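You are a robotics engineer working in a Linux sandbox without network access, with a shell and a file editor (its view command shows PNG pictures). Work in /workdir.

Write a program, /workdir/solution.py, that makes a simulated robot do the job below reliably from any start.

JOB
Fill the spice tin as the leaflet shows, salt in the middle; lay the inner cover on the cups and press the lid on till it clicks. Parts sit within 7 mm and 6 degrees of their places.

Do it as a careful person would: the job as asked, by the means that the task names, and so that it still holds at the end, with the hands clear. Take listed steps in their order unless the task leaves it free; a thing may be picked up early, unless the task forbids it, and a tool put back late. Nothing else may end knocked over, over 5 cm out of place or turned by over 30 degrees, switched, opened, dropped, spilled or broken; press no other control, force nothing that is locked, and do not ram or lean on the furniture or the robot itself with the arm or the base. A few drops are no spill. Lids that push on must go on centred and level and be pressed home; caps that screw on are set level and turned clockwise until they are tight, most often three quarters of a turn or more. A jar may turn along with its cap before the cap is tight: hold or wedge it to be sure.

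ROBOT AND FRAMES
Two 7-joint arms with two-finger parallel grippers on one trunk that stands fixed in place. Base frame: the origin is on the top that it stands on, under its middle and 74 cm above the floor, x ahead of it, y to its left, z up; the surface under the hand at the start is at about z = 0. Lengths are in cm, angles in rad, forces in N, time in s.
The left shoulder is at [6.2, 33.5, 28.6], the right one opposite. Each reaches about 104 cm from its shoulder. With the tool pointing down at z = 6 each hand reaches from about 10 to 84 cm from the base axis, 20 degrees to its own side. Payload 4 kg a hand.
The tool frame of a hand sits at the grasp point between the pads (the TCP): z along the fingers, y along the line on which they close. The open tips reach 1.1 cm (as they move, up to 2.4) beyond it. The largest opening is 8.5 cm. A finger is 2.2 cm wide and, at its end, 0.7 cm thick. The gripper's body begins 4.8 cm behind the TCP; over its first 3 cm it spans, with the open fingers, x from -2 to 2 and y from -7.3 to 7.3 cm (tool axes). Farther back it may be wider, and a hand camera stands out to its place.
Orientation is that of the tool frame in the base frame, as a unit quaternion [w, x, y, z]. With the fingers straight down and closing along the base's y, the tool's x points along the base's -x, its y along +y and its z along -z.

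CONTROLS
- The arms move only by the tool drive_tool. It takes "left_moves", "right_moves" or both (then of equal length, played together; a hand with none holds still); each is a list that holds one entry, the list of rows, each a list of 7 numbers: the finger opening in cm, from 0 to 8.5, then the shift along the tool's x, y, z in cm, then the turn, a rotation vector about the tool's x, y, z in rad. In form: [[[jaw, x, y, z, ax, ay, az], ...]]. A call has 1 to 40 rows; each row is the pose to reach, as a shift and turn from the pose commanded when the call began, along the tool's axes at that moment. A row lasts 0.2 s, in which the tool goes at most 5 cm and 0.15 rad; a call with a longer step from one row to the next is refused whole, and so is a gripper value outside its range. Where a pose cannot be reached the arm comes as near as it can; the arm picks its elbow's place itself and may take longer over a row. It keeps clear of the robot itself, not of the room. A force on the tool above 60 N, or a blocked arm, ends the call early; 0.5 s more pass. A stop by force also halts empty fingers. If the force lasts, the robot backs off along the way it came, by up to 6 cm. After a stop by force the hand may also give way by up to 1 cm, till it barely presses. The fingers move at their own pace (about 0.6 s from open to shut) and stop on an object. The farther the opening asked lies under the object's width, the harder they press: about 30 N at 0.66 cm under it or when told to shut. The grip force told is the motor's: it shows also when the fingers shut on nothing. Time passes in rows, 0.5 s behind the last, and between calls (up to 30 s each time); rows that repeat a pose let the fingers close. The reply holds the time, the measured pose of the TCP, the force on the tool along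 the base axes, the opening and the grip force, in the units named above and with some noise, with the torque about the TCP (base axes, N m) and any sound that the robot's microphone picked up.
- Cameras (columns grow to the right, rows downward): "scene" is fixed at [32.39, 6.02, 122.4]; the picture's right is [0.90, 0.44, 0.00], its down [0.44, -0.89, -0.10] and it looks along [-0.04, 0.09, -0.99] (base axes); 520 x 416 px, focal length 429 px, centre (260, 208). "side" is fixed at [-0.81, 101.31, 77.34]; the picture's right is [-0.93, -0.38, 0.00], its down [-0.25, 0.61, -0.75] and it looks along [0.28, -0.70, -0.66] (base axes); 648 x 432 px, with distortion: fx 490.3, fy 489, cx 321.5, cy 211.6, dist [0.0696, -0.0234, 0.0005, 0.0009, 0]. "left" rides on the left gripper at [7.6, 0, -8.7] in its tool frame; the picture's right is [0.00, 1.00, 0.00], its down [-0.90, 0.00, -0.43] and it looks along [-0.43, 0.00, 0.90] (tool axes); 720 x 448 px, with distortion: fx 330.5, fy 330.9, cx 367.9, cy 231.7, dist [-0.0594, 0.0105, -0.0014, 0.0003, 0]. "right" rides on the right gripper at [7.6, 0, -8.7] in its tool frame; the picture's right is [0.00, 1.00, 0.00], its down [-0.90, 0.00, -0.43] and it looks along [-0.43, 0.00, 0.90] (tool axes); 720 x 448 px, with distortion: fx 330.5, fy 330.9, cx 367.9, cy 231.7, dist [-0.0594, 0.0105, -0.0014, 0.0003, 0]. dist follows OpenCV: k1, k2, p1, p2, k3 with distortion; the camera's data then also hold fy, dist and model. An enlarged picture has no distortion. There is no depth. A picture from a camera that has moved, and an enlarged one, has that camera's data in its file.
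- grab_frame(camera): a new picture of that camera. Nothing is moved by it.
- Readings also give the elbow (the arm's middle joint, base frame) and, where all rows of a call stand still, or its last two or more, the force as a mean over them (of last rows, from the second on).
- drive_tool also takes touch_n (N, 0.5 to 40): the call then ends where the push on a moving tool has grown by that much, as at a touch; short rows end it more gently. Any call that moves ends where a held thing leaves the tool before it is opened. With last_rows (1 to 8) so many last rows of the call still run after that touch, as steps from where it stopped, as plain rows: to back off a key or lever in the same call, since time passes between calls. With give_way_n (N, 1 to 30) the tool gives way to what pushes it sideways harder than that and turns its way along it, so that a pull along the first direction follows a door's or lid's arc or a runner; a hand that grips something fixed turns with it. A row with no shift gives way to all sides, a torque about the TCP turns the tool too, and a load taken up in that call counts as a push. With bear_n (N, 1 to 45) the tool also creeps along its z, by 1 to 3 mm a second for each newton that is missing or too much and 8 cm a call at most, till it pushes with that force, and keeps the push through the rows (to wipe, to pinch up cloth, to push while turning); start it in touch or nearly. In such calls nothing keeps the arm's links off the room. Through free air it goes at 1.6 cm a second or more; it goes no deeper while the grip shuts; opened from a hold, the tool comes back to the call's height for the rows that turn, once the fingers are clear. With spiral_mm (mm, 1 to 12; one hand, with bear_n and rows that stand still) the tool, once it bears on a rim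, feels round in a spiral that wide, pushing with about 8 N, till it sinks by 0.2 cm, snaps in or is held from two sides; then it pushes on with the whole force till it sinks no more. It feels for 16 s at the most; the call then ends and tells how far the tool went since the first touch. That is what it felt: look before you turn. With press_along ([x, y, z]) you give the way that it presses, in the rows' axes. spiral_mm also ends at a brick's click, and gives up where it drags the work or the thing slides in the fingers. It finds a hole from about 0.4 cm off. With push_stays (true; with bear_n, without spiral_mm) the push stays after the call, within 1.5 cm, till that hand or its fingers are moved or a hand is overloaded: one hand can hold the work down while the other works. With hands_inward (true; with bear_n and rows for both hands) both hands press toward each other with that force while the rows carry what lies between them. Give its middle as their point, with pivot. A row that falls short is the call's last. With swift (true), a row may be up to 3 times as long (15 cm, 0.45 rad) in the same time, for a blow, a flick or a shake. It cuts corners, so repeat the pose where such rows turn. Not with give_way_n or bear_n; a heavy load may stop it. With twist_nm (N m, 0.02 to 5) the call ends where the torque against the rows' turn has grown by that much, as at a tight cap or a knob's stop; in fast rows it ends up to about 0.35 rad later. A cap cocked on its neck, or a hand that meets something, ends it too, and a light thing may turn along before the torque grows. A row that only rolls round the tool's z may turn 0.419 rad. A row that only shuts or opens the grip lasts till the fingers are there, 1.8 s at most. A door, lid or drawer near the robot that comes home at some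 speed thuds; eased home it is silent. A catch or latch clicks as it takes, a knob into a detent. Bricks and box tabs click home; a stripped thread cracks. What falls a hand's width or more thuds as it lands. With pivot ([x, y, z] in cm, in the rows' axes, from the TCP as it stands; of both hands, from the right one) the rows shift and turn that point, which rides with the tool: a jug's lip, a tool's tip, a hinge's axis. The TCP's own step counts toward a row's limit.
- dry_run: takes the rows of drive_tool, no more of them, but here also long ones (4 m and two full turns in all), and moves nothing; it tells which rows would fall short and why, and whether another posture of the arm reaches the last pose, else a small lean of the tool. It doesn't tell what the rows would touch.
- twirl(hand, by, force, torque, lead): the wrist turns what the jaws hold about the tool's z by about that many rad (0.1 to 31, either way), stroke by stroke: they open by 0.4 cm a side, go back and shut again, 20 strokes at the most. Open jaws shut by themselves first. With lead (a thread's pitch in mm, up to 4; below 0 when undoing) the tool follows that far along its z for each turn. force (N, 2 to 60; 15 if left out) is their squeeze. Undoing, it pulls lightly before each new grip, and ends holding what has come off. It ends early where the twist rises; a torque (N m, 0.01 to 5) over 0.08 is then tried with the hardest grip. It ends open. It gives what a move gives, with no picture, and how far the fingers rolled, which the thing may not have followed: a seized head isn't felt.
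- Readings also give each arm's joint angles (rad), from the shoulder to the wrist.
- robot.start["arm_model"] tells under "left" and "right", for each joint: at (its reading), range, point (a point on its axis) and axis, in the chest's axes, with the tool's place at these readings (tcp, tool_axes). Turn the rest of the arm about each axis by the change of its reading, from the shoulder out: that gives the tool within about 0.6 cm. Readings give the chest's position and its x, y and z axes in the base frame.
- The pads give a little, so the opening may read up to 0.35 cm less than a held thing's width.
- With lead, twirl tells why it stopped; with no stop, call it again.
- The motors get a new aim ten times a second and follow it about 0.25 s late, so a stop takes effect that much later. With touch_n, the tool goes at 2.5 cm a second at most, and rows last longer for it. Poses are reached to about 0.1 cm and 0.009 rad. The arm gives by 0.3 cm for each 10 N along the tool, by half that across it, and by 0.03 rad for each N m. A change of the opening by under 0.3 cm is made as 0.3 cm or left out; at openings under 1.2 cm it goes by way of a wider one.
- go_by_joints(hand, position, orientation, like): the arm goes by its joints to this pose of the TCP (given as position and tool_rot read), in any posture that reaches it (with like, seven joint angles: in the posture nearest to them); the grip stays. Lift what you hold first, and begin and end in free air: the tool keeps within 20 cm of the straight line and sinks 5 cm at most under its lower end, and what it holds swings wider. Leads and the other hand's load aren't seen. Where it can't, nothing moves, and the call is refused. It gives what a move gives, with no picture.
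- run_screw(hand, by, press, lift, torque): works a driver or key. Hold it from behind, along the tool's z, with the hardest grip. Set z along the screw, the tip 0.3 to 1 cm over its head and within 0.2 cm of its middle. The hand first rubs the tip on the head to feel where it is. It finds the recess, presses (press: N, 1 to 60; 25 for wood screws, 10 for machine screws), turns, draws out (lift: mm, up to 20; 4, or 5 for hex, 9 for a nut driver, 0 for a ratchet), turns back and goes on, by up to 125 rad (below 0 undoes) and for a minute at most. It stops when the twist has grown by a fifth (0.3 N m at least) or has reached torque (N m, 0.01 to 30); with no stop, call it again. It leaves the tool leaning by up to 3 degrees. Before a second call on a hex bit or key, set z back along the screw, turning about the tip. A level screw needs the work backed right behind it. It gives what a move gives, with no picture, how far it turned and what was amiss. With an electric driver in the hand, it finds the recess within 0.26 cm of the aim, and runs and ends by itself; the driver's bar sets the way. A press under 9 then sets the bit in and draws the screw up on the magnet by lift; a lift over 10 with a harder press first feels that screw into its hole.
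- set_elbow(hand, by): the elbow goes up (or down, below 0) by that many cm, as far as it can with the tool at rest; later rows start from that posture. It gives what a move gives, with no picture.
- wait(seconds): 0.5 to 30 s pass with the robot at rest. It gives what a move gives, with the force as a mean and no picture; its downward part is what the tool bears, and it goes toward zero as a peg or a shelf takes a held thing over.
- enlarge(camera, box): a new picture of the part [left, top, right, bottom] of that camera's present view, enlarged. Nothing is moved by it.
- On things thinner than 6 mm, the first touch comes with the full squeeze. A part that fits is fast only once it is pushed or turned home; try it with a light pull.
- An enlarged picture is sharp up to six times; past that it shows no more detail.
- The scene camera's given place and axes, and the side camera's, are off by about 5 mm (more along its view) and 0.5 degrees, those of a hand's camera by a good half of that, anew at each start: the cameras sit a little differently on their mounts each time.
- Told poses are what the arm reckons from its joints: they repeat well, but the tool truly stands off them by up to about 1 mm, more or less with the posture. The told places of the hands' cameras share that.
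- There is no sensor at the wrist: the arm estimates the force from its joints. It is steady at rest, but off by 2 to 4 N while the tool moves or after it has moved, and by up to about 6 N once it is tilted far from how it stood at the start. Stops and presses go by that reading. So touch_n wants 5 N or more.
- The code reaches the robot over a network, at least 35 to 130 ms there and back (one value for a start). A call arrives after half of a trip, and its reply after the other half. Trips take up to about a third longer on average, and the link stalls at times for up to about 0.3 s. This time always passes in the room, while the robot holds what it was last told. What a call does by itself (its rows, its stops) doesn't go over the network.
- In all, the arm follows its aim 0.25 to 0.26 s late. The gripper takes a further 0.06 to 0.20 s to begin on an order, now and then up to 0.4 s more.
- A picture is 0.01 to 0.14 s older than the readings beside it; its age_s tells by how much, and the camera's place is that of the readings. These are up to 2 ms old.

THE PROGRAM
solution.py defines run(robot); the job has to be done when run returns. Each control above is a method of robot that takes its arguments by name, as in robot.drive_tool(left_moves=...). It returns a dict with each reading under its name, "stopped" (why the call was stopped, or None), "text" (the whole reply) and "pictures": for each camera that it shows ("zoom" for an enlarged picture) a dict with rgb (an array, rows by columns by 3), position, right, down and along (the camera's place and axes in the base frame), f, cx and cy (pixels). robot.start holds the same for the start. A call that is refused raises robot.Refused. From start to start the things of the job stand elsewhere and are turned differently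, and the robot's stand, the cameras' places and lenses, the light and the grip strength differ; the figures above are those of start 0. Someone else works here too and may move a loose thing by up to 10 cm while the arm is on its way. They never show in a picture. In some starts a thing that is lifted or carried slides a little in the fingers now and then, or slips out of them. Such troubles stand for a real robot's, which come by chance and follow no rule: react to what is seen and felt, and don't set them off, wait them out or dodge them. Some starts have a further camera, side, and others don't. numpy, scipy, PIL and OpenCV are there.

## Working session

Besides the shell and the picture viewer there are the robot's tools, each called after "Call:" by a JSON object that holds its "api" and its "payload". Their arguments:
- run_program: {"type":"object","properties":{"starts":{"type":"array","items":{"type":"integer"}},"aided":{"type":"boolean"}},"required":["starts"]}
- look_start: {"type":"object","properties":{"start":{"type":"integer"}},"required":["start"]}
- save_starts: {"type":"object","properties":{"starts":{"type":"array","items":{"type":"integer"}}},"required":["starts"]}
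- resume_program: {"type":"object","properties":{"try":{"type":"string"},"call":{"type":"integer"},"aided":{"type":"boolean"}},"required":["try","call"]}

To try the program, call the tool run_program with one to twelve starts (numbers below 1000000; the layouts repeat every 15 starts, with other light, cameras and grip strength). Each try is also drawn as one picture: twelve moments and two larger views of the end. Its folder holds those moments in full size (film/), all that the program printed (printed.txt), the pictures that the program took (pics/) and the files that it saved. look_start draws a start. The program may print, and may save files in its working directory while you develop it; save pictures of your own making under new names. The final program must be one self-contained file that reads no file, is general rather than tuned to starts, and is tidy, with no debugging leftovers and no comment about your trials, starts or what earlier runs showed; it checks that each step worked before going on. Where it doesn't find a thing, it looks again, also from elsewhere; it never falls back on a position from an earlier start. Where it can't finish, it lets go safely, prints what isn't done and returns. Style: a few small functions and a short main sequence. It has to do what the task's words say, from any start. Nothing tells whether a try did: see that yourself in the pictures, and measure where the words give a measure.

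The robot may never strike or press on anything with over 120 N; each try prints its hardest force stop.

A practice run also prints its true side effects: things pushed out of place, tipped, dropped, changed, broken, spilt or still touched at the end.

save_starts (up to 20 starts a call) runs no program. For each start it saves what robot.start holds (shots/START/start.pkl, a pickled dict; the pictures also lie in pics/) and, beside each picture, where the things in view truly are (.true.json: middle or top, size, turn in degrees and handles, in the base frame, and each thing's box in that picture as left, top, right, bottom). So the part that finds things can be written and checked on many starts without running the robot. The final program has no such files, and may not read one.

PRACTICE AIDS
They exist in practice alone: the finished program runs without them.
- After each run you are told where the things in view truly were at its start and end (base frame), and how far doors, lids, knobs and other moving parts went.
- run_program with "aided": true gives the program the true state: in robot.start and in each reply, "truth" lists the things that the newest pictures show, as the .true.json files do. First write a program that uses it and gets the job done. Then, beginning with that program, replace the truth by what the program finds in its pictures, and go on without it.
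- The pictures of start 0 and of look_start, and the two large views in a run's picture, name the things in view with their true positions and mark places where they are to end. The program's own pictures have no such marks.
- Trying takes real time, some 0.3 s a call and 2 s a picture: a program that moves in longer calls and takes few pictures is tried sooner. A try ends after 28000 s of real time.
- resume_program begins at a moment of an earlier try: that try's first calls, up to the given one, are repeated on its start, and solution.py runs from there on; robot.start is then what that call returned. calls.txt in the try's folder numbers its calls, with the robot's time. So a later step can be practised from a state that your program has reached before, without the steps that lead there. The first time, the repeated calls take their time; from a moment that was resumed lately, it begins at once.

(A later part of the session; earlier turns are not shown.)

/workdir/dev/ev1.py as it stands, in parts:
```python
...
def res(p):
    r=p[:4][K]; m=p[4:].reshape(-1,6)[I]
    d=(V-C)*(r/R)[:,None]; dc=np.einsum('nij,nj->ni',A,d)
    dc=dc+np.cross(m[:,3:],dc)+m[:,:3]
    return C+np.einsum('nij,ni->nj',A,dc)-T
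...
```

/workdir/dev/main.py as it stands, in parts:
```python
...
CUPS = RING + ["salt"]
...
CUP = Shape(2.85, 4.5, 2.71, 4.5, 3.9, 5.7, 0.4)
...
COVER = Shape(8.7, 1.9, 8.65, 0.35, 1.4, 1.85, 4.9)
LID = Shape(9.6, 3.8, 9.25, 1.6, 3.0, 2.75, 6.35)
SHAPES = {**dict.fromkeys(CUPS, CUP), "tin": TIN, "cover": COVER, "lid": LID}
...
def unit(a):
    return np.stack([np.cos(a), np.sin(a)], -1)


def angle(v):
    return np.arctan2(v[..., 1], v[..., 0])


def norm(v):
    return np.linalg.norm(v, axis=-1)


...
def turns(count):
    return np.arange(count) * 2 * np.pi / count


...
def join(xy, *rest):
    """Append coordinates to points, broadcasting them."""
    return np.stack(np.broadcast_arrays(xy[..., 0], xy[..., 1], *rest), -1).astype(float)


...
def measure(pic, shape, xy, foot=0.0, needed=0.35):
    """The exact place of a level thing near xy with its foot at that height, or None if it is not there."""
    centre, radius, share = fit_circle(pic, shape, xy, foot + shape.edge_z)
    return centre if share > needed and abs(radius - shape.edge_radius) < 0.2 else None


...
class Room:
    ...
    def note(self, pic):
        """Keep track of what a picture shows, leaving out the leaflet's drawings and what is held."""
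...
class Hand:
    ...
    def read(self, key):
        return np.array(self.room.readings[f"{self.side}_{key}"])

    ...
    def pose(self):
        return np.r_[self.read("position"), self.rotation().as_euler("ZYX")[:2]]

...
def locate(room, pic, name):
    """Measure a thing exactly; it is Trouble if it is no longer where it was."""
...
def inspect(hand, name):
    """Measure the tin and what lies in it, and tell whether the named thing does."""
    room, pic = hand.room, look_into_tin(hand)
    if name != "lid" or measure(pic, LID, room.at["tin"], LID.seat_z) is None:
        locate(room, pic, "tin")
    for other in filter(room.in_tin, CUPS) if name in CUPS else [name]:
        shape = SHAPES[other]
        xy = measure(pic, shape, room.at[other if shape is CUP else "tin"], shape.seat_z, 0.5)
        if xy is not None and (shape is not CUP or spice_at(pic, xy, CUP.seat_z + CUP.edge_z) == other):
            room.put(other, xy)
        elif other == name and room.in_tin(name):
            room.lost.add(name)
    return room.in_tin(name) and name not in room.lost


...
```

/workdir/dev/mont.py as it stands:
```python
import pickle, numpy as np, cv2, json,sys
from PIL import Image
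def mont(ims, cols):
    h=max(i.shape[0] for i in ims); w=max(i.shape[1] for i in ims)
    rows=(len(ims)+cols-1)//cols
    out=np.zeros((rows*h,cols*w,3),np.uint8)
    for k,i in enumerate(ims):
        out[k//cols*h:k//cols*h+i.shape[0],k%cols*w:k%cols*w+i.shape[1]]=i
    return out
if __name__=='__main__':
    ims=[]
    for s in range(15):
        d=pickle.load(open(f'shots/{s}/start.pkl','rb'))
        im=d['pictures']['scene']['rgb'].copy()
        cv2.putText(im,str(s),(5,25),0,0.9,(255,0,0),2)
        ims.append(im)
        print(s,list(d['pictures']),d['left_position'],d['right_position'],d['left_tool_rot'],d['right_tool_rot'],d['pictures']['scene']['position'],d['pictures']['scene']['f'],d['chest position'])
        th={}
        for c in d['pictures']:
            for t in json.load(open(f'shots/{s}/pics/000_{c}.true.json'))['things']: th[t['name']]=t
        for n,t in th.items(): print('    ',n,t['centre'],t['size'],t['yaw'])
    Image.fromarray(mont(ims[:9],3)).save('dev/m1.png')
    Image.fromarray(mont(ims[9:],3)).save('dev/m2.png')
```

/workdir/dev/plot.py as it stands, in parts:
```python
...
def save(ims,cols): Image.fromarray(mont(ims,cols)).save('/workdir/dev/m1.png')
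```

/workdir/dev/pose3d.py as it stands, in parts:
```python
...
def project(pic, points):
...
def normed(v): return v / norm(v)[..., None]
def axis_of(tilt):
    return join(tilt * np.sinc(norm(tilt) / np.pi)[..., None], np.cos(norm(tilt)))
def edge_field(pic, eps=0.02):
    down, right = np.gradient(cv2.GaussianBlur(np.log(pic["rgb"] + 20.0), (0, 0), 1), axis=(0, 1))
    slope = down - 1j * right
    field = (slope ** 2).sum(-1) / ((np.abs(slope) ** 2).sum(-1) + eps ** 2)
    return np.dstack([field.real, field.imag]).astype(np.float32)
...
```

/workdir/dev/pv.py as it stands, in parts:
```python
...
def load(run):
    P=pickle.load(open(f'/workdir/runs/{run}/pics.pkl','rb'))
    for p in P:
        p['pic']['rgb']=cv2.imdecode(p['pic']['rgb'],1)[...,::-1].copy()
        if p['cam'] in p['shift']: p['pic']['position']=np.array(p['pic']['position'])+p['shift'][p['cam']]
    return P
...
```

```bash
cd /workdir/dev; cat wrap.py; echo ------; cat drop.py; echo ------; cat drop_stop.py; echo ------; cat pose3d.py; echo -----; cat t3d.py; echo -----; cat raw.py; echo ----; cat off.py; echo ----; cat lg.sh
```

```text
# ---------------------------------------------------------------- development wrapper
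import pickle as _pickle, traceback as _tb, sys as _sys
_TRUE = {"spice tin": "tin", "inner cover": "cover", "window lid": "lid", "mustard seed cup": "mustard", **{n + " cup": n for n in CUPS}}
_L = dict(txt=[], pics=[], truth={}, clock=0, events=[])
np.set_printoptions(suppress=True, precision=2)
def _log(*a): _L["txt"].append(f"{_L['clock']:6.1f} " + " ".join(map(str, a)))
def _where():
    f, names = _sys._getframe(), []
    while f:
        if f.f_code.co_name in ("find", "calibrate", "inspect", "pick_up", "let_go", "set_down", "set_into_tin", "reseat", "press_home", "settle", "park", "survey", "free_hands"): names.append(f.f_code.co_name)
        f = f.f_back
    return "<".join(names)
_call = Room.call
def _logged_call(self, control, **kw):
    r = _call(self, control, **kw); _L["room"] = self
    _L["clock"] = r.get("clock", _L["clock"]); _L["n"] = _L.get("n", 0) + 1
    for t in r.get("truth", []):
        if t["name"] in _TRUE: _L["truth"][_TRUE[t["name"]]] = t
    if control in ("drive_tool", "set_elbow"):
        h = self.hands["left_moves" in kw or kw.get("hand") == "left"]
        if control == "set_elbow": _log("ELBOW"); _L["elbow"] = _L.get("elbow", 0) + 1
        extra = [l[:110] for l in r["text"].split("\n") if not l.startswith(("clock", "left", "right", "chest"))]
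        _log(f"#{_L['n']}", _where(), h.side, h.pose(), "w", h.read("grip_width"), "gf", h.read("finger_force"), "F", h.read("wrist_force"), "q", h.read("joint angles").round(1), "el %.0f" % ((h.read("elbow") - h.shoulder)[:2] @ unit(angle(h.wrist(h.pose())) + np.pi / 2)), extra or "")
    elif control == "dry_run":
        if "every row" not in r["text"]: _log("DRY", _where(), r["text"][:260]); _L["events"].append("dry")
    elif control == "grab_frame":
        p = dict(r["pictures"][kw["camera"]]); p["rgb"] = cv2.imencode(".jpg", p["rgb"][..., ::-1], [1, 95])[1]
        _L["pics"].append(dict(label=_where(), cam=kw["camera"], pic=p, truth=dict(_L["truth"]), clock=_L["clock"], shift={h.side: h.rotation().apply(h.camera_shift) for h in self.hands}))
        _log(f"#{_L['n']} pic", len(_L["pics"]) - 1, kw["camera"], _where())
    return r
Room.call = _logged_call
_fit = fit_circle
def fit_circle(pic, shape, xy, z, *a):
    c, r, q = _fit(pic, shape, xy, z, *a)
    near = [(norm(np.array(t["centre"][:2]) - c), n) for n, t in _L["truth"].items() if SHAPES[n] is shape]
    n = min(near)[1] if near else "?"
    _log("   FIT", _where(), n, c, f"dr {r - shape.edge_radius:.2f} q {q:.2f} moved {norm(c - xy):.2f} err", c - _L["truth"][n]["centre"][:2] if near else "")
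    return c, r, q
_init = Trouble.__init__
def _trouble(self, *a):
    _init(self, *a); _log("TROUBLE", _where(), *a); _L["events"].append(f"{_L['clock']:.0f}s {a[0]}")
Trouble.__init__ = _trouble
_put_in, _slide, _cal = put_in, reseat, calibrate
def put_in(room, name):
    _put_in(room, name); T = _L["truth"]
    _log("PLACED", name, "seen", room.at[name] - room.at["tin"] - room.slot(name), "true", np.subtract(T[name]["centre"], T["tin"]["centre"])[:2] - room.slot(name) if name in T and "tin" in T else "")
def reseat(room, name):
    _log("SLIDE", name, room.at[name] - room.seat(name)); _L["events"].append(f"reseat {name} {norm(room.at[name] - room.seat(name)):.2f}"); return _slide(room, name)
def calibrate(hand):
    _cal(hand); _log("CAL", hand.side, hand.camera_shift)
_run = run
def run(robot):
    try: _run(robot)
    except Exception as e: _log(_tb.format_exc()); print(_tb.format_exc()[-700:] if type(e).__name__ != "_Stop" else "")
    open("log.txt", "w").write("\n".join(_L["txt"]) + "\n"); _pickle.dump(_L["pics"], open("pics.pkl", "wb"))
    print("events:", [e for e in _L["events"] if e != "dry"], "dry", _L["events"].count("dry"), "elbow", _L.get("elbow", 0))
------


# ---------------------------------------------------------------- development only: let go near the tin to make test cases
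import os as _os
_rng, _dropped = np.random.default_rng(), set()
_drive = Hand.drive
def _in(name):
    f = _sys._getframe()
    while f:
        if f.f_code.co_name == name: return True
        f = f.f_back
def _dropping_drive(self, rows, **options):
    name = self.load
    if name and name not in _dropped and _in("travel") and _in("set_into_tin"):
        if "plan" not in _L: _L["plan"] = _PLAN()
        d = norm((self.read("position") + self.rotation().apply(np.array(rows)[:, 1:4]))[:, :2] - self.room.at["tin"])
        limit = _rng.uniform(4, 12.5) if name in CUPS else _rng.uniform(1, 18)
        k = np.flatnonzero(d < max(limit, d[-1] + 0.05 if d[-1] < 7 else 0))
        if len(k) and name in _L["plan"]:
            _dropped.add(name); k = k[0]
            rows = [[r[0] + 2.2 * (i >= k)] + r[1:] for i, r in enumerate(rows[:k + 3])]
            self.room.call("drive_tool", **{f"{self.side}_moves": [rows]})
            self.room.call("wait", seconds=1.5)
            self.room.call("grab_frame", camera=self.side); self.room.call("grab_frame", camera="scene")
            _L["events"].append(f"DROP {name} at {d[k]:.0f}"); _L["dropped"] = name
            rows = [[self.jaw, 0, 0, 0, 0, 0, 0]] * 3
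    return _drive(self, rows, **options)
Hand.drive = _dropping_drive
------
class _Stop(Exception): pass
def _PLAN():
    order = CUPS + ["cover", "lid"]
    return order[_rng.choice([0, 1, 2, 3, 4, 5, 7, 7, 8]):]
_find = find
def find(room, name):
    if name in room.lost and name in _L["truth"] and _L.get("dropped") == name:
        n0, last = _L["n"], room.at[name]
        hand = hand_at_work(room); hand.jaw = 8.5
        def view(xy, way):
            poses = join(xy + lattice([-5, 0, 5], [-5, 0, 5]).reshape(-1, 1, 2), PARK, turns(24), 0)
            with suppress(Trouble): hand.go_above(poses, hand.strain(poses, 8.5) + 2 * norm(poses[..., :2] - xy) + (0 if way is None else 6 * np.abs(wrap(poses[..., 3] - way))))
            hand.picture()
        view(last, None); t = _L["truth"][name]
        usual = {CUP: (2.3, 2.7), COVER: (1.0, 5.9), LID: (1.9, 8.1)}[SHAPES[name]]
        if t["tilt"] > 3 or min(abs(t["centre"][2] - z) for z in usual) > 0.25:
            base = hand.pose()[3]
            for way in base + np.array([2.1, 0, -2.1]): view(last + 5 * unit(way), way)
            t = _L["truth"][name]
            print("CASE", name, "call", n0, hand.side, t["centre"], "tilt", t["tilt"], "from tin %.1f" % norm(t["centre"][:2] - room.at["tin"]))
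            _pickle.dump(dict(name=name, last=last, at=room.at, leaflet=room.leaflet, back=room.back, call=n0, shift={h.side: h.camera_shift for h in room.hands}, free=room.free_spots), open("case.pkl", "wb"))
            raise _Stop()
    return _find(room, name)
------
from main import *
def project(pic, points):
    ray = points - pic["position"]
    depth = np.maximum(ray @ pic["along"], 1e-3)
    x, y = ray @ pic["right"] / depth, ray @ pic["down"] / depth
    k1, k2, p1, p2, k3 = pic.get("dist", np.zeros(5))
    r2 = np.minimum(x * x + y * y, 4)
    gain = 1 + r2 * (k1 + r2 * (k2 + r2 * k3))
    u = pic["f"] * (x * gain + 2 * p1 * x * y + p2 * (r2 + 2 * x * x)) + pic["cx"]
    v = pic.get("fy", pic["f"]) * (y * gain + 2 * p2 * x * y + p1 * (r2 + 2 * y * y)) + pic["cy"]
    return u.astype(np.float32), v.astype(np.float32)
def normed(v): return v / norm(v)[..., None]
def axis_of(tilt):
    return join(tilt * np.sinc(norm(tilt) / np.pi)[..., None], np.cos(norm(tilt)))
def edge_field(pic, eps=0.02):
    down, right = np.gradient(cv2.GaussianBlur(np.log(pic["rgb"] + 20.0), (0, 0), 1), axis=(0, 1))
    slope = down - 1j * right
    field = (slope ** 2).sum(-1) / ((np.abs(slope) ** 2).sum(-1) + eps ** 2)
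    return np.dstack([field.real, field.imag]).astype(np.float32)
def outline(shape, poses, eye, count):
    axis, view = axis_of(poses[:, 3:]), eye - poses[:, :3]
    side = normed(np.cross(axis, view))
    frame = np.stack([side, np.cross(side, axis), axis * np.sign((axis * view).sum(1))[:, None]], 1)
    top, arc = shape.edge_z / 2, np.linspace(0, np.pi, count)
    near, far = join(shape.edge_radius * unit(turns(2 * count)), top), join(shape.radius * unit(arc), -top)
    lines = np.linspace(top, -top, 2 + int(count * top / shape.radius))[1:-1]
    path = np.vstack([near, join(np.array([shape.radius, 0]), lines), far, join(np.array([-shape.radius, 0]), -lines)])
    return poses[:, None, :3] + path @ frame
def support(pic, field, shape, poses, count):
    u, v = project(pic, outline(shape, poses, pic["position"], count))
    way = np.exp(2j * np.arctan2(np.gradient(v, axis=1), np.gradient(u, axis=1)))
    seen = cv2.remap(field, u, v, cv2.INTER_LINEAR)
    return (seen[..., 0] * way.real + seen[..., 1] * way.imag).mean(1)
def fit_pose(pics, shape, xy, possible, eps=0.02, N=30000, log=None):
    random, fields = np.random.default_rng(), [edge_field(pic, eps) for pic in pics]
    poses = np.r_[xy, 6, 0, 0] + random.uniform(-1, 1, (N * 4, 5)) * [12, 12, 6, 1.6, 1.6] * (1 if shape is CUP else [1, 1, 1, 0.5, 0.5])
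    for blur in (0.6, 0.45, 0.3, 0.2, 0.14, 0.1, 0.07, 0.05):
        poses = poses[possible(poses)][:N]
        score = np.mean([support(pic, cv2.GaussianBlur(field, (0, 0), blur * 13), shape, poses, 10 if blur > 0.15 else 18) for pic, field in zip(pics, fields)], 0)
        order = np.argsort(-score); best, top = poses[order[0]], score[order[0]]
        if log is not None: log.append((blur, best, top))
        keep = poses[order[:int(1500 * blur)]]
        poses = (keep + blur * np.linspace(0, 1.2, 25)[:, None, None] * random.normal(size=(25, len(keep), 5)) * [1, 1, 1, 1 / shape.radius, 1 / shape.radius]).reshape(-1, 5)
    return best, top
-----
import sys,pickle,time,glob
from pose3d import *; from pv import load, mont, Image
np.set_printoptions(suppress=True,precision=2,linewidth=170)
cases=[]
for f in sorted(glob.glob('../runs/023*/case.pkl')):
    c=pickle.load(open(f,'rb')); P=[p for p in load(f.split('/')[2]) if p['cam']!='scene'][-4:]
    cases.append((f.split('/')[2],c,[p['pic'] for p in P[1:]],P[-1]['truth'][c['name']]))
ims=[]
for run,c,pics,t in cases:
    name=c['name']; shape=SHAPES[name]
    def possible(poses, ex=None):
        axis=axis_of(poses[:,3:]); low=poses[:,2]-shape.edge_z/2*np.abs(axis[:,2])-shape.radius*norm(axis[:,:2])
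        ok=(low>-0.5)&(norm(poses[:,3:])<1.7)
        for o,xy in c['at'].items():
            if o!=name and (SHAPES[o] is CUP)==(shape is CUP):
                z=SHAPES[o].edge_z-shape.edge_z/2+(SHAPES[o].seat_z if o!='tin' and norm(xy-c['at']['tin'])<8 else 0)
                ok&=norm(poses[:,:3]-np.r_[xy,z])>(4.5 if shape is CUP else 0.9)
        if ex is not None: ok&=norm(poses[:,:2]-ex)>6
        return ok
    for k in range(2):
        t0=time.time(); best,top=fit_pose(pics,shape,c['last'],possible); t0=time.time()-t0
        mid=best[:3]+axis_of(best[3:])*(shape.height-shape.edge_z)/2
        print(run,name,'err',mid-t['centre'],'tilt %.0f/%d'%(np.degrees(norm(best[3:])),t['tilt']),'score %.2f'%top,'%.1fs'%t0)
    print('      false %.2f'%fit_pose(pics,shape,c['last'],lambda p:possible(p,np.array(t['centre'][:2])))[1])
    im=pics[0]['rgb'].copy(); u,v=project(pics[0],outline(shape,best[None],pics[0]['position'],18))
    for x,y in zip(u[0],v[0]): cv2.circle(im,(int(x),int(y)),2,(255,0,255),-1)
    ims.append(cv2.resize(im,(396,246),interpolation=cv2.INTER_AREA))
Image.fromarray(mont(ims,4)).save('m1.png')
-----


# ---- raw test harness
np.set_printoptions(suppress=True, precision=2)
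class RawRoom(Room):
    def __init__(self, robot):
        self.robot, self.readings, self.clicked, self.at, self.lost = robot, dict(robot.start), False, {}, set()
        if "right_position" not in self.readings: self.call("wait", seconds=0.5)
def raw_hand(robot, side):
    h = Hand.__new__(Hand); h.room = RawRoom(robot); h.side = side; h.load = None; h.jaw = 8.5; h.setbacks = 0; h.camera_shift = np.zeros(3)
    return h
def show(h, tag, what):
    r = h.room.call("grab_frame", camera=h.side)
    t = [(x["name"][:6], x["centre"], x["tilt"]) for x in r.get("truth", []) if any(w in x["name"] for w in what)]
    print(tag, h.pose(), "w", h.read("grip_width"), "gf", h.read("finger_force"), "F", h.read("wrist_force"), t)
----
import pickle,json,glob,numpy as np,time
import main; from main import *
np.set_printoptions(suppress=True,precision=2,linewidth=170)
TRUE={"spice tin":"tin","inner cover":"cover","window lid":"lid","mustard seed cup":"mustard",**{n+" cup":n for n in CUPS}}
class Fake:
    class Refused(Exception): pass
def room_of(s):
    r=Fake(); r.start=pickle.load(open(f'../shots/{s}/start.pkl','rb')); room=Room(r)
    for f in glob.glob(f'../shots/{s}/pics/*.true.json'):
        for t in json.load(open(f))['things']:
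            if t['name'] in TRUE: room.at[TRUE[t['name']]]=np.array(t['centre'][:2])
    pairs=np.array(list(itertools.combinations(room.at.values(),2)))
    room.free_spots=np.unique(np.linspace(pairs[:,0],pairs[:,1],12).reshape(-1,2).round(),axis=0)
    return room
def place(h,pose):
    pose=np.array(pose,float); h.room.readings[f'{h.side}_position']=pose[:3]; h.room.readings[f'{h.side}_tool_rot']=np.roll(Rotation.from_matrix(axes(pose)).as_quat(),1)
----
#!/bin/bash
# lg.sh run t0 t1 : compact log
awk -v a=$2 -v b=$3 '$1+0>=a && $1+0<=b' /workdir/runs/$1/log.txt | sed -e 's/calibrate<calibrate/cal/; s/slide_cup<slide_cup/slide/; s/ gf [0-9.]*//; s/  */ /g' | cut -c1-${4:-200}
```

```bash
cd /workdir/dev; cp main.py main_v3.py; python - <<'E'
s=open('main.py').read()
s=s.replace('''        locate(room, pic, "tin")
    for other in filter(room.in_tin, CUPS) if name in CUPS else [name]:
        shape = SHAPES[other]
        xy = measure(pic, shape, room.at[other if shape is CUP else "tin"], shape.seat_z, 0.5)
''','''        locate(room, pic, "tin")
    guesses = {**room.at, **room.note(pic)}
    for other in filter(room.in_tin, CUPS) if name in CUPS else [name]:
        shape = SHAPES[other]
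        xy = measure(pic, shape, guesses[other] if shape is CUP else room.at["tin"], shape.seat_z, 0.5)
''')
open('main.py','w').write(s)
E
cp main.py ../solution.py; python -c "import main"
```

```text
(no output)
```

Call:
{"api": "run_program", "payload": {"starts": [200,201,202,203]}}

```text
start 200: the program ran to its end; ended at 593 s after 289 calls; force stops 0; side effects: none; picture: runs/024_start200/film.png
truly, at the start (base frame, cm): spice tin middle [23.7, 12.6, 3.7], turned -137.0 degrees; salt cup middle [18.2, 35.0, 2.3], turned -118.0 degrees; turmeric cup middle [2.3, 15.8, 2.3], turned -112.0 degrees; chilli cup middle [36.0, 21.0, 2.3], turned -130.0 degrees; coriander cup middle [9.6, 5.7, 2.3], turned -157.0 degrees; mustard seed cup middle [41.1, 27.8, 2.3], turned -149.0 degrees; fennel cup middle [27.6, 29.2, 2.3], turned -133.0 degrees; cumin cup middle [-7.1, 9.3, 2.3], turned -126.0 degrees; inner cover middle [52.2, 41.8, 1.0], turned -169.0 degrees; window lid middle [-5.4, -19.2, 1.9], turned -140.0 degrees; leaflet middle [46.1, -0.9, 13.3], turned -139.0 degrees
truly, at the end (base frame, cm): spice tin middle [23.9, 12.8, 3.7], turned -137.0 degrees; salt cup middle [24.1, 12.8, 2.7], turned 47.0 degrees; turmeric cup middle [22.4, 7.1, 2.7], turned -137.0 degrees; chilli cup middle [28.2, 8.5, 2.7], turned 154.0 degrees; coriander cup middle [29.7, 14.4, 2.7], turned -141.0 degrees; mustard seed cup middle [25.6, 18.5, 2.7], turned 122.0 degrees; fennel cup middle [19.8, 17.0, 2.7], turned -76.0 degrees; cumin cup middle [18.2, 11.3, 2.7], turned 130.0 degrees; inner cover middle [24.0, 12.8, 5.9], turned 130.0 degrees; window lid middle [23.9, 12.8, 8.1], turned 160.0 degrees

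start 201: the program ran to its end; ended at 637 s after 349 calls; force stops 0; side effects: none; picture: runs/024_start201/film.png
truly, at the start (base frame, cm): spice tin middle [29.8, 19.1, 3.7], turned -92.0 degrees; salt cup middle [16.5, 44.6, 2.3], turned -85.0 degrees; turmeric cup middle [11.7, 12.7, 2.3], turned -86.0 degrees; chilli cup middle [34.9, 36.0, 2.3], turned -96.0 degrees; coriander cup middle [20.7, 3.9, 2.3], turned -98.0 degrees; mustard seed cup middle [29.0, 44.5, 2.3], turned -86.0 degrees; fennel cup middle [21.6, 35.7, 2.3], turned -57.0 degrees; cumin cup middle [11.0, 0.8, 2.3], turned -66.0 degrees; inner cover middle [38.4, 60.9, 1.0], turned -120.0 degrees; window lid middle [26.0, -21.1, 1.9], turned -63.0 degrees; leaflet middle [62.3, 14.1, 13.3], turned -91.0 degrees
truly, at the end (base frame, cm): spice tin middle [29.9, 19.1, 3.7], turned -92.0 degrees; salt cup middle [29.9, 19.1, 2.7], turned -134.0 degrees; turmeric cup middle [32.9, 13.9, 2.7], turned -55.0 degrees; chilli cup middle [35.9, 19.1, 2.7], turned -97.0 degrees; coriander cup middle [32.7, 24.4, 2.7], turned -90.0 degrees; mustard seed cup middle [26.9, 24.3, 2.7], turned -132.0 degrees; fennel cup middle [24.1, 19.1, 2.7], turned -167.0 degrees; cumin cup middle [26.8, 13.9, 2.7], turned -116.0 degrees; inner cover middle [29.8, 19.0, 5.9], turned 165.0 degrees; window lid middle [29.9, 19.1, 8.1], turned -33.0 degrees

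start 202: the program ran to its end; ended at 462 s after 257 calls; force stops 0; side effects: none; picture: runs/024_start202/film.png
truly, at the start (base frame, cm): spice tin middle [33.4, 20.0, 3.7], turned -92.0 degrees; salt cup middle [14.8, 44.2, 2.3], turned -69.0 degrees; turmeric cup middle [17.6, 10.9, 2.3], turned -114.0 degrees; chilli cup middle [35.7, 34.4, 2.3], turned -84.0 degrees; coriander cup middle [33.2, 3.3, 2.3], turned -83.0 degrees; mustard seed cup middle [23.9, 44.0, 2.3], turned -106.0 degrees; fennel cup middle [17.3, 23.0, 2.3], turned -73.0 degrees; cumin cup middle [16.2, 0.9, 2.3], turned -84.0 degrees; inner cover middle [38.0, 60.5, 1.0], turned -101.0 degrees; window lid middle [34.2, -22.4, 1.9], turned -123.0 degrees; leaflet middle [60.9, 21.7, 13.3], turned -95.0 degrees
truly, at the end (base frame, cm): spice tin middle [33.3, 20.1, 3.7], turned -92.0 degrees; salt cup middle [33.5, 20.1, 2.7], turned -156.0 degrees; turmeric cup middle [36.1, 14.8, 2.7], turned -72.0 degrees; chilli cup middle [39.3, 20.1, 2.7], turned -159.0 degrees; coriander cup middle [36.5, 25.3, 2.7], turned 25.0 degrees; mustard seed cup middle [30.6, 25.4, 2.7], turned 164.0 degrees; fennel cup middle [27.5, 20.4, 2.7], turned -86.0 degrees; cumin cup middle [30.2, 15.0, 2.7], turned -99.0 degrees; inner cover middle [33.5, 20.1, 5.9], turned -175.0 degrees; window lid middle [33.3, 20.1, 8.1], turned -78.0 degrees

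start 203: the program ran to its end; ended at 465 s after 258 calls; force stops 0; side effects: none; picture: runs/024_start203/film.png
truly, at the start (base frame, cm): spice tin middle [31.2, 19.4, 3.7], turned -91.0 degrees; salt cup middle [21.8, 46.0, 2.3], turned -54.0 degrees; turmeric cup middle [12.3, 15.5, 2.3], turned -102.0 degrees; chilli cup middle [38.7, 39.0, 2.3], turned -86.0 degrees; coriander cup middle [32.6, 3.7, 2.3], turned -87.0 degrees; mustard seed cup middle [34.0, 46.8, 2.3], turned -95.0 degrees; fennel cup middle [18.6, 34.0, 2.3], turned -87.0 degrees; cumin cup middle [17.1, -2.3, 2.3], turned -127.0 degrees; inner cover middle [41.0, 60.8, 1.0], turned -85.0 degrees; window lid middle [41.7, -15.8, 1.9], turned -86.0 degrees; leaflet middle [54.1, 22.9, 13.3], turned -92.0 degrees
truly, at the end (base frame, cm): spice tin middle [31.4, 19.3, 3.7], turned -91.0 degrees; salt cup middle [31.5, 19.2, 2.7], turned -145.0 degrees; turmeric cup middle [34.3, 14.0, 2.7], turned -57.0 degrees; chilli cup middle [37.4, 19.2, 2.7], turned -73.0 degrees; coriander cup middle [34.4, 24.3, 2.7], turned 31.0 degrees; mustard seed cup middle [28.5, 24.5, 2.7], turned 177.0 degrees; fennel cup middle [25.4, 19.5, 2.7], turned 107.0 degrees; cumin cup middle [28.2, 14.3, 2.7], turned -142.0 degrees; inner cover middle [31.5, 19.2, 5.9], turned -145.0 degrees; window lid middle [31.4, 19.3, 8.1], turned -56.0 degrees
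```

View /workdir/runs/024_start202/film.png

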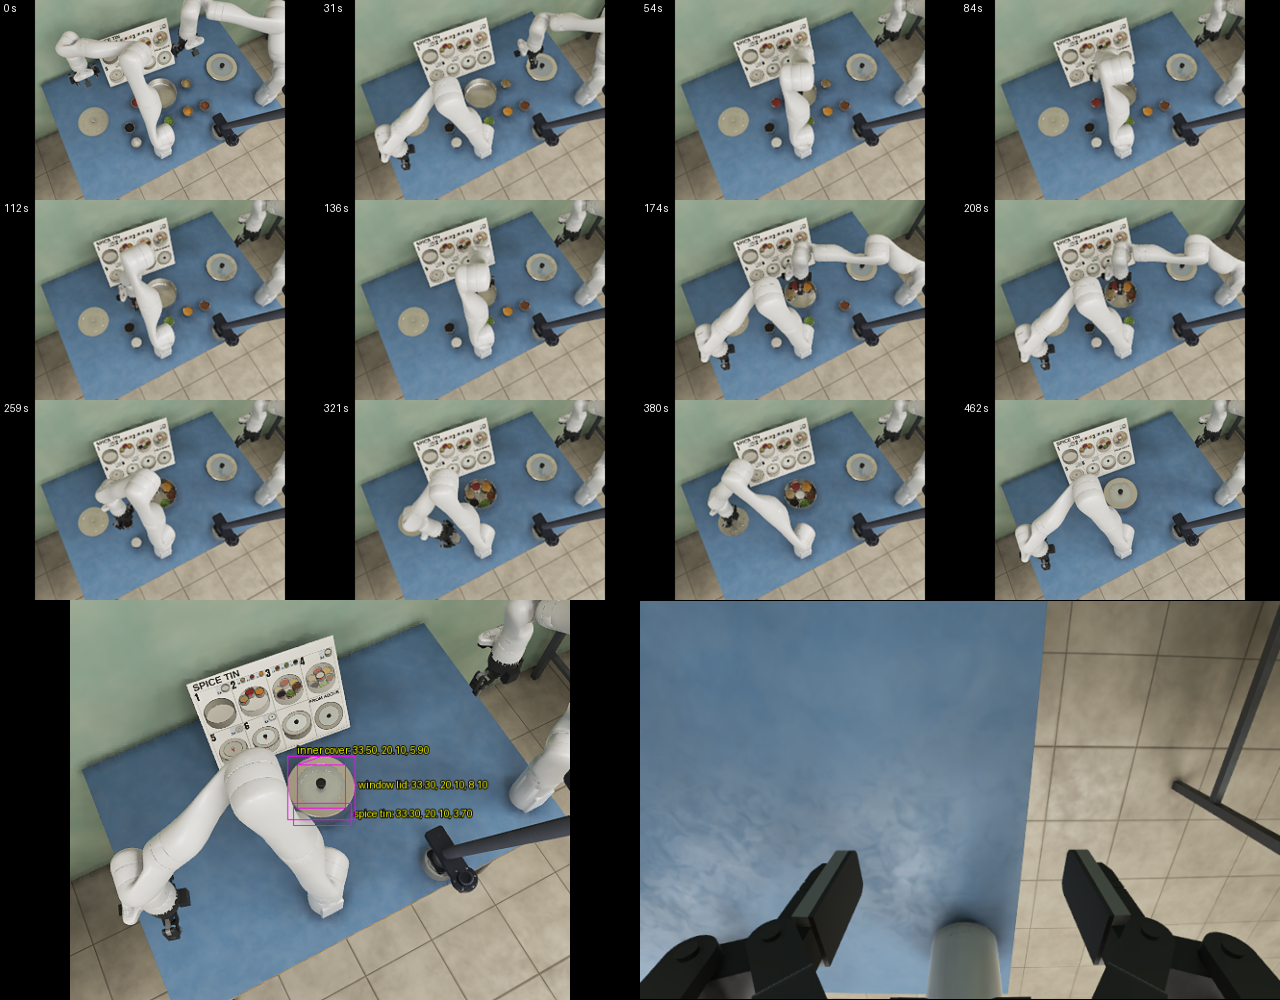

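```bash
cd /workdir; ls runs/024_start202 runs/024_start202/film; ls runs/024_start202/pics | head -20; cat runs/024_start20*/printed.txt; cat dev/pv.py dev/slips.py
```

```text
runs/024_start202:
calls.txt
film
film.png
pics
printed.txt
solution.py

runs/024_start202/film:
00_0s.png
01_31s.png
02_54s.png
03_84s.png
04_112s.png
05_136s.png
06_174s.png
07_208s.png
08_259s.png
09_321s.png
10_380s.png
11_462s.png
000_left.json
000_left.png
000_right.json
000_right.png
000_scene.json
000_scene.png
000_side.json
000_side.png
008_scene.json
008_scene.png
013_right.json
013_right.png
017_right.json
017_right.png
020_right.json
020_right.png
027_left.json
027_left.png
030_left.json
030_left.png
import sys,pickle,cv2,numpy as np
from mont import mont
from PIL import Image
def load(run):
    P=pickle.load(open(f'/workdir/runs/{run}/pics.pkl','rb'))
    for p in P:
        p['pic']['rgb']=cv2.imdecode(p['pic']['rgb'],1)[...,::-1].copy()
        if p['cam'] in p['shift']: p['pic']['position']=np.array(p['pic']['position'])+p['shift'][p['cam']]
    return P
if __name__=='__main__':
    P=load(sys.argv[1]); sc=float(sys.argv[2]); cols=int(sys.argv[3]); ims=[]
    for k in map(int,sys.argv[4:]):
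        i=cv2.resize(P[k]['pic']['rgb'],(int(720*sc),int(448*sc)),interpolation=cv2.INTER_AREA); cv2.putText(i,f"{k} {P[k]['label']}",(4,16),0,0.55,(255,0,0),2); ims.append(i)
    Image.fromarray(mont(ims,cols)).save('/workdir/dev/m1.png')
import re,sys,glob,pickle,numpy as np
for run in sorted(sum([glob.glob(f'../runs/{a}*') for a in sys.argv[1:]],[])):
    try: L=open(run+'/log.txt').read().split('\n'); P=pickle.load(open(run+'/pics.pkl','rb'))
    except Exception: continue
    for i,l in enumerate(L):
        m=re.search(r'TROUBLE (\S+) the (\w+) (is not in the fingers|has slid)',l)
        if not m: continue
        t=float(l.split()[0]); n=m[2]
        pose=[x for x in L[:i] if re.search(r'(left|right) \[',x) and 'FIT' not in x][-1]; p=np.array(re.search(r'\[([^\]]*)\]',pose)[1].split(),float)
        before=[q for q in P if q['clock']<=t+0.01][-1]['truth']
        after=[q['truth'][n] for q in P if q['clock']>t+0.01 and n in q['truth'] and q['truth'][n]!=before.get(n)][:1]
        if not after or 'tin' not in before: print(run[8:],n,m[3][:8],m[1]); continue
        a=after[0]; tin=np.array(before['tin']['centre'][:2])
        print(f"{run[8:]:14}{n:10}{m[3][:8]:9}{m[1]:14} hand-tin {np.linalg.norm(p[:2]-tin):5.1f} z {p[2]:4.1f} landed-tin {np.linalg.norm(a['centre'][:2]-tin):5.1f} z {a['centre'][2]} tilt {a['tilt']}")
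```

```bash
cd /workdir/dev; cp main.py main_fallback.py; python slips.py 018 019 020 021 022 023 2>&1 | cut -c1-140; grep -c "left the tool" ../runs/024*/calls.txt; head -5 ../runs/024_start201/calls.txt | cut -c1-200
```

```text
020_start2    chilli    has slid set_into_tin   hand-tin   6.1 z 14.5 landed-tin  18.0 z 2.3 tilt 0
020_start2    turmeric  is not i set_into_tin   hand-tin   5.5 z 14.5 landed-tin   5.5 z 3.8 tilt 57
020_start3    coriander is not i pick_up        hand-tin  16.0 z 12.6 landed-tin  16.5 z 2.3 tilt 0
020_start7    chilli    is not i pick_up        hand-tin  14.5 z 14.2 landed-tin  14.8 z 2.3 tilt 0
020_start7    chilli    is not i pick_up        hand-tin  14.9 z 12.2 landed-tin  15.6 z 2.3 tilt 0
020_start7    mustard   is not i set_down       hand-tin  24.1 z 14.5 landed-tin  23.2 z 2.3 tilt 0
020_start7    mustard   is not i set_into_tin   hand-tin  16.2 z 14.5 landed-tin  20.9 z 2.3 tilt 0
022_start11   coriander is not i pick_up        hand-tin  15.9 z 14.6 landed-tin  18.6 z 2.3 tilt 0
022_start11   coriander is not i pick_up        hand-tin  18.5 z 11.1 landed-tin  18.3 z 2.3 tilt 0
022_start11   coriander has slid set_into_tin   hand-tin   6.2 z 14.3 landed-tin  18.0 z 2.3 tilt 0
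022_start11   turmeric  is not i set_into_tin   hand-tin  14.0 z 14.4 landed-tin  19.5 z 2.3 tilt 0
022_start11   cover     is not i pick_up        hand-tin  42.3 z 12.5 landed-tin  42.2 z 1.0 tilt 0
022_start13   turmeric  is not i pick_up        hand-tin  18.0 z 11.4 landed-tin  18.1 z 2.3 tilt 0
022_start13   turmeric  is not i pick_up        hand-tin  18.1 z 10.7 landed-tin  17.3 z 2.3 tilt 0
022_start13   cumin     is not i pick_up        hand-tin  27.1 z 13.0 landed-tin  27.4 z 2.3 tilt 0
022_start14   coriander is not i pick_up        hand-tin  18.7 z 12.5 landed-tin  18.9 z 2.3 tilt 0
022_start14   chilli    is not i set_into_tin   hand-tin   9.7 z 14.5 landed-tin  17.5 z 2.3 tilt 0
022_start14   salt      is not i set_down       hand-tin  22.6 z  7.7 landed-tin  22.7 z 2.3 tilt 0
022_start14   cover     is not i pick_up        hand-tin  40.3 z 14.5 landed-tin  40.3 z 1.0 tilt 0
022_start14   lid       is not i set_into_tin   hand-tin  17.5 z 14.6 landed-tin  22.3 z 1.9 tilt 0
022_start14   lid       is not i pick_up        hand-tin  22.4 z 10.6 landed-tin  22.3 z 1.9 tilt 0
022_start14   lid       has slid set_into_tin   hand-tin   0.1 z 14.4 landed-tin  26.0 z 1.9 tilt 0
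022_start14   lid       is not i pick_up        hand-tin  26.0 z 13.3 landed-tin  26.1 z 1.9 tilt 0
022_start14   lid       has slid pick_up        hand-tin  26.1 z 14.5 landed-tin  26.0 z 1.9 tilt 0
022_start15   salt      is not i pick_up        hand-tin  24.9 z 14.6 landed-tin  21.8 z 2.3 tilt 0
022_start15   lid       is not i pick_up        hand-tin  44.4 z 11.6 landed-tin  45.0 z 1.9 tilt 0
022_start16   coriander is not i set_into_tin   hand-tin   7.5 z 14.5 landed-tin  13.9 z 2.9 tilt 90
022_start19   coriander is not i pick_up        hand-tin  16.5 z 14.3 landed-tin  19.8 z 2.3 tilt 0
022_start19   coriander is not i set_into_tin   hand-tin   3.4 z 14.5 landed-tin   2.3 z 2.7 tilt 0
022_start19   mustard   is not i set_into_tin   hand-tin  11.8 z 14.5 landed-tin  15.6 z 2.3 tilt 0
023_start30 lid is not i set_into_tin
023_start31   coriander is not i pick_up        hand-tin  16.3 z 13.8 landed-tin  15.6 z 2.3 tilt 0
023_start31   coriander is not i set_into_tin   hand-tin   1.2 z 14.4 landed-tin   8.9 z 9.7 tilt 0
023_start32   coriander is not i set_into_tin   hand-tin   5.7 z 14.5 landed-tin   4.3 z 2.7 tilt 0
023_start32 turmeric is not i set_into_tin
023_start33   chilli    is not i pick_up        hand-tin  15.6 z 11.5 landed-tin  16.3 z 2.3 tilt 0
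023_start33 chilli is not i set_into_tin
023_start34 cover is not i set_into_tin
023_start36   cover     is not i set_into_tin   hand-tin   9.1 z 14.5 landed-tin  18.0 z 1.0 tilt 0
023_start36 lid is not i set_into_tin
023_start37   turmeric  has slid set_into_tin   hand-tin   6.1 z 14.3 landed-tin  18.4 z 2.3 tilt 0
023_start37   turmeric  is not i set_down<free_hands hand-tin  18.3 z 14.6 landed-tin  18.4 z 2.3 tilt 0
023_start37   fennel    is not i set_into_tin   hand-tin   9.1 z 14.4 landed-tin  13.1 z 2.3 tilt 0
023_start37   salt      is not i set_down       hand-tin  25.0 z 14.5 landed-tin  27.2 z 2.3 tilt 0
023_start37 cover is not i set_into_tin
023_start38   turmeric  is not i set_into_tin   hand-tin   6.7 z 14.4 landed-tin  11.9 z 2.3 tilt 0
023_start38 cumin is not i set_into_tin
023_start39 chilli is not i set_into_tin
023_start40   fennel    is not i set_into_tin   hand-tin   8.4 z 14.4 landed-tin  12.9 z 2.3 tilt 0
023_start40 mustard is not i set_into_tin
023_start42 turmeric is not i set_into_tin
023_start43 cover is not i set_into_tin
../runs/024_start200/calls.txt:0
../runs/024_start201/calls.txt:0
../runs/024_start202/calls.txt:0
../runs/024_start203/calls.txt:0
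1 12.1 s dry_run
2 16.1 s drive_tool
3 20.2 s drive_tool
4 20.9 s dry_run
5 25.1 s drive_tool
```

```bash
cd /workdir/dev; cat > crop.py <<'E'
import sys,pickle,glob
from pose3d import *; from pv import load, mont, Image
ims=[]
for run in sys.argv[1:]:
    c=pickle.load(open(f'../runs/{run}/case.pkl','rb')); P=[p for p in load(run) if p['cam']!='scene'][-4:]
    t=P[-1]['truth'][c['name']]; print(run,c['name'],t, c['last'])
    for p in P:
        u,v=project(p['pic'],np.array([t['centre']])); 
        ims.append(cv2.resize(cv2.getRectSubPix(p['pic']['rgb'],(130,130),(float(u[0]),float(v[0]))),(260,260),interpolation=cv2.INTER_CUBIC))
Image.fromarray(mont(ims,4)).save('m1.png')
E
python crop.py 023_start32 023_start38 023_start39 023_start42
```

```text
023_start32 turmeric {'name': 'turmeric cup', 'centre': [20.2, 9.7, 2.9], 'size': [5.7, 5.7, 4.5], 'yaw': -50.0, 'tilt': 90, 'foot_top_z': [-1.2, 6.9]} [31.47 13.98]
023_start38 cumin {'name': 'cumin cup', 'centre': [26.2, 17.8, 3.2], 'size': [5.7, 5.7, 4.5], 'yaw': 170.0, 'tilt': 90, 'foot_top_z': [-0.8, 7.2]} [28.27 14.15]
023_start39 chilli {'name': 'chilli cup', 'centre': [29.4, 15.1, 3.3], 'size': [5.7, 5.7, 4.5], 'yaw': 17.0, 'tilt': 90, 'foot_top_z': [-0.7, 7.3]} [37.6  20.38]
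023_start42 turmeric {'name': 'turmeric cup', 'centre': [29.1, 16.3, 3.8], 'size': [5.7, 5.7, 4.5], 'yaw': -40.0, 'tilt': 60, 'foot_top_z': [-0.2, 7.8]} [33.17 15.23]
```

View /workdir/dev/m1.png

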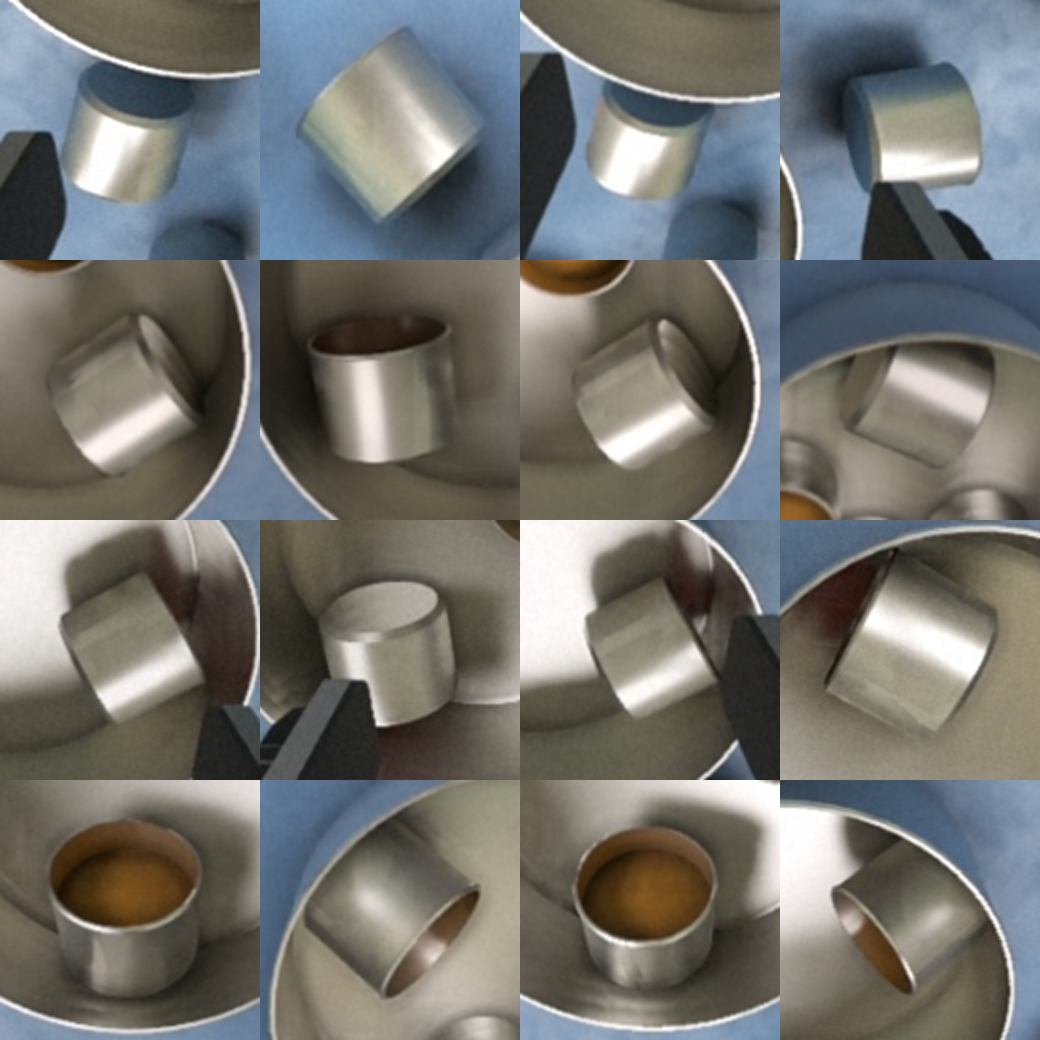

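```bash
cd /workdir/dev; nproc; cat > pose3e.py <<'E'
from main import *
from pose3d import project, normed, axis_of, edge_field
# radius, height, and the range of elevations of the faces that meet there
EDGES={CUP:[(2.78,4.5,0,np.pi/2),(2.75,0.35,-0.8,0),(2.45,0,-np.pi/2,-0.8)],
       COVER:[(8.65,0.35,0,np.pi/2),(0.9,1.9,0,np.pi/2)],
       LID:[(9.25,1.6,0,np.pi/2),(9.6,0,-np.pi/2,0),(1.3,3.8,0,np.pi/2)]}
def support(pic, field, shape, poses, count, edges=None):
    edges=np.array(EDGES[shape] if edges is None else edges)
    axis, view = axis_of(poses[:, 3:]), pic["position"] - poses[:, :3]
    side = normed(np.cross(axis, view)); ahead=np.cross(side, axis)
    frame = np.stack([ahead, side, axis], 1)
    eye = np.einsum("nij,nj->ni", frame, view)
    a=turns(count)
    pts=np.concatenate([join(r*unit(a),z-shape.height/2) for r,z,_,_ in edges]); tan=np.concatenate([join(unit(a+np.pi/2),0) for _ in edges])
    faces=[np.concatenate([join(np.cos(e[k])*unit(a),np.sin(e[k])) for e in edges]) for k in (2,3)]
    w=np.concatenate([np.full(count,min(1,0.2+e[0]/shape.radius)) for e in edges])
    vis=np.maximum(*[eye@f.T-(f*pts).sum(1) for f in faces])>0
    if shape is CUP:
        n=count//4; z=np.linspace(-1.6,1.9,n)
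        l=np.concatenate([join(np.array([0.3,s*edges[1,0]]),z) for s in (-1,1)])
        pts=np.vstack([pts,l]); tan=np.vstack([tan,np.tile([0,0,1.],(2*n,1))]); w=np.r_[w,np.ones(2*n)]
        vis=np.c_[vis,np.repeat((eye[:,:1]>2.8),2*n,1)]
    P=poses[:,None,:3]+pts@frame
    u,v=project(pic,P); u2,v2=project(pic,P+0.1*tan@frame)
    way=(u2-u+1j*(v2-v))**2; way/=np.abs(way)+1e-9
    seen=cv2.remap(field,u,v,cv2.INTER_LINEAR)
    w=vis*w
    return ((seen[...,0]*way.real+seen[...,1]*way.imag)*w).sum(1), w.sum(1)
def score(pics,fields,shape,poses,count,edges=None):
    s,w=np.sum([support(p,f,shape,poses,count,edges) for p,f in zip(pics,fields)],0)
    return s/w
def refine(pics,shape,pose,edges=None,eps=0.02):
    fields=[edge_field(p,eps) for p in pics]; rnd=np.random.default_rng(0)
    for blur in (0.2,0.14,0.1,0.07,0.05,0.05,0.03):
        poses=pose+blur*np.linspace(0,1.5,1200)[:,None]*rnd.normal(size=(1200,5))*[1,1,1,1/shape.radius,1/shape.radius]
        s=score(pics,[cv2.GaussianBlur(f,(0,0),max(blur,.05)*13) for f in fields],shape,poses,36,edges); pose=poses[s.argmax()]
    return pose,s.max()
def flipped(pose):
    t=pose[3:]; return np.r_[pose[:3],-t/norm(t)*(np.pi-norm(t))]
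E
cat > t3e.py <<'E'
import sys,pickle,time,glob
from pose3e import *; import pose3d; from pv import load, mont, Image
np.set_printoptions(suppress=True,precision=2,linewidth=170)
out=[]
for f in sorted(glob.glob('../runs/023*/case.pkl')):
    c=pickle.load(open(f,'rb')); P=[p for p in load(f.split('/')[2]) if p['cam']!='scene'][-4:]
    name=c['name']; shape=SHAPES[name]; pics=[p['pic'] for p in P[1:]]; t=P[-1]['truth'][name]
    ctr=np.array(t['centre'])
    best=None
    for az in turns(12):
        p=np.r_[ctr,np.radians(max(t['tilt'],1))*unit(az)]
        s=score(pics,[cv2.GaussianBlur(edge_field(q),(0,0),4) for q in pics],shape,p[None],36)[0]
        if best is None or s>best[0]: best=(s,p)
    p,s=refine(pics,shape,best[1]); q,s2=refine(pics,shape,flipped(p))
    print(f[8:19],name,'err',p[:3]-ctr,'tilt %.0f/%d az %.0f'%(np.degrees(norm(p[3:])),t['tilt'],np.degrees(angle(p[3:]))),'score %.3f flipped %.3f'%(s,s2),q[:3]-ctr)
    out.append((f[8:19],c,pics,t,p if s>s2 else q))
pickle.dump(out,open('cases.pkl','wb'))
E
python t3e.py
```

```text
2
023_start30 lid err [ 0.19  0.03 -0.02] tilt 7/7 az -77 score 0.796 flipped 0.550 [-0.    0.55 -1.79]
023_start32 turmeric err [-0.14 -0.02 -0.  ] tilt 92/90 az 40 score 0.607 flipped 0.601 [ 0.03  0.11 -0.07]
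023_start33 chilli err [ 0.05 -0.11 -0.05] tilt 45/44 az -118 score 0.765 flipped 0.703 [ 0.02 -0.22  0.1 ]
023_start34 cover err [-0.09  0.09 -0.08] tilt 14/14 az -67 score 0.820 flipped 0.764 [-0.07  0.15 -0.35]
023_start36 lid err [ 0.03 -0.03 -0.06] tilt 27/27 az -96 score 0.684 flipped 0.313 [-0.08  0.39 -0.69]
023_start37 cover err [ 0.07 -0.03 -0.1 ] tilt 1/0 az 8 score 0.779 flipped 0.738 [ 0.13 -0.05 -1.26]
023_start38 cumin err [0.67 0.16 0.46] tilt 102/90 az -11 score 0.418 flipped 0.344 [0.75 0.17 0.45]
023_start39 chilli err [-0.22 -0.1  -0.91] tilt 79/90 az 8 score 0.382 flipped 0.339 [-0.01 -0.15 -1.16]
023_start42 turmeric err [-0.05  0.03  0.02] tilt 60/60 az 54 score 0.738 flipped 0.636 [0.08 0.19 0.13]
023_start43 cover err [ 0.05 -0.03 -0.19] tilt 1/0 az 35 score 0.785 flipped 0.828 [ 0.2  -0.13 -0.55]
```

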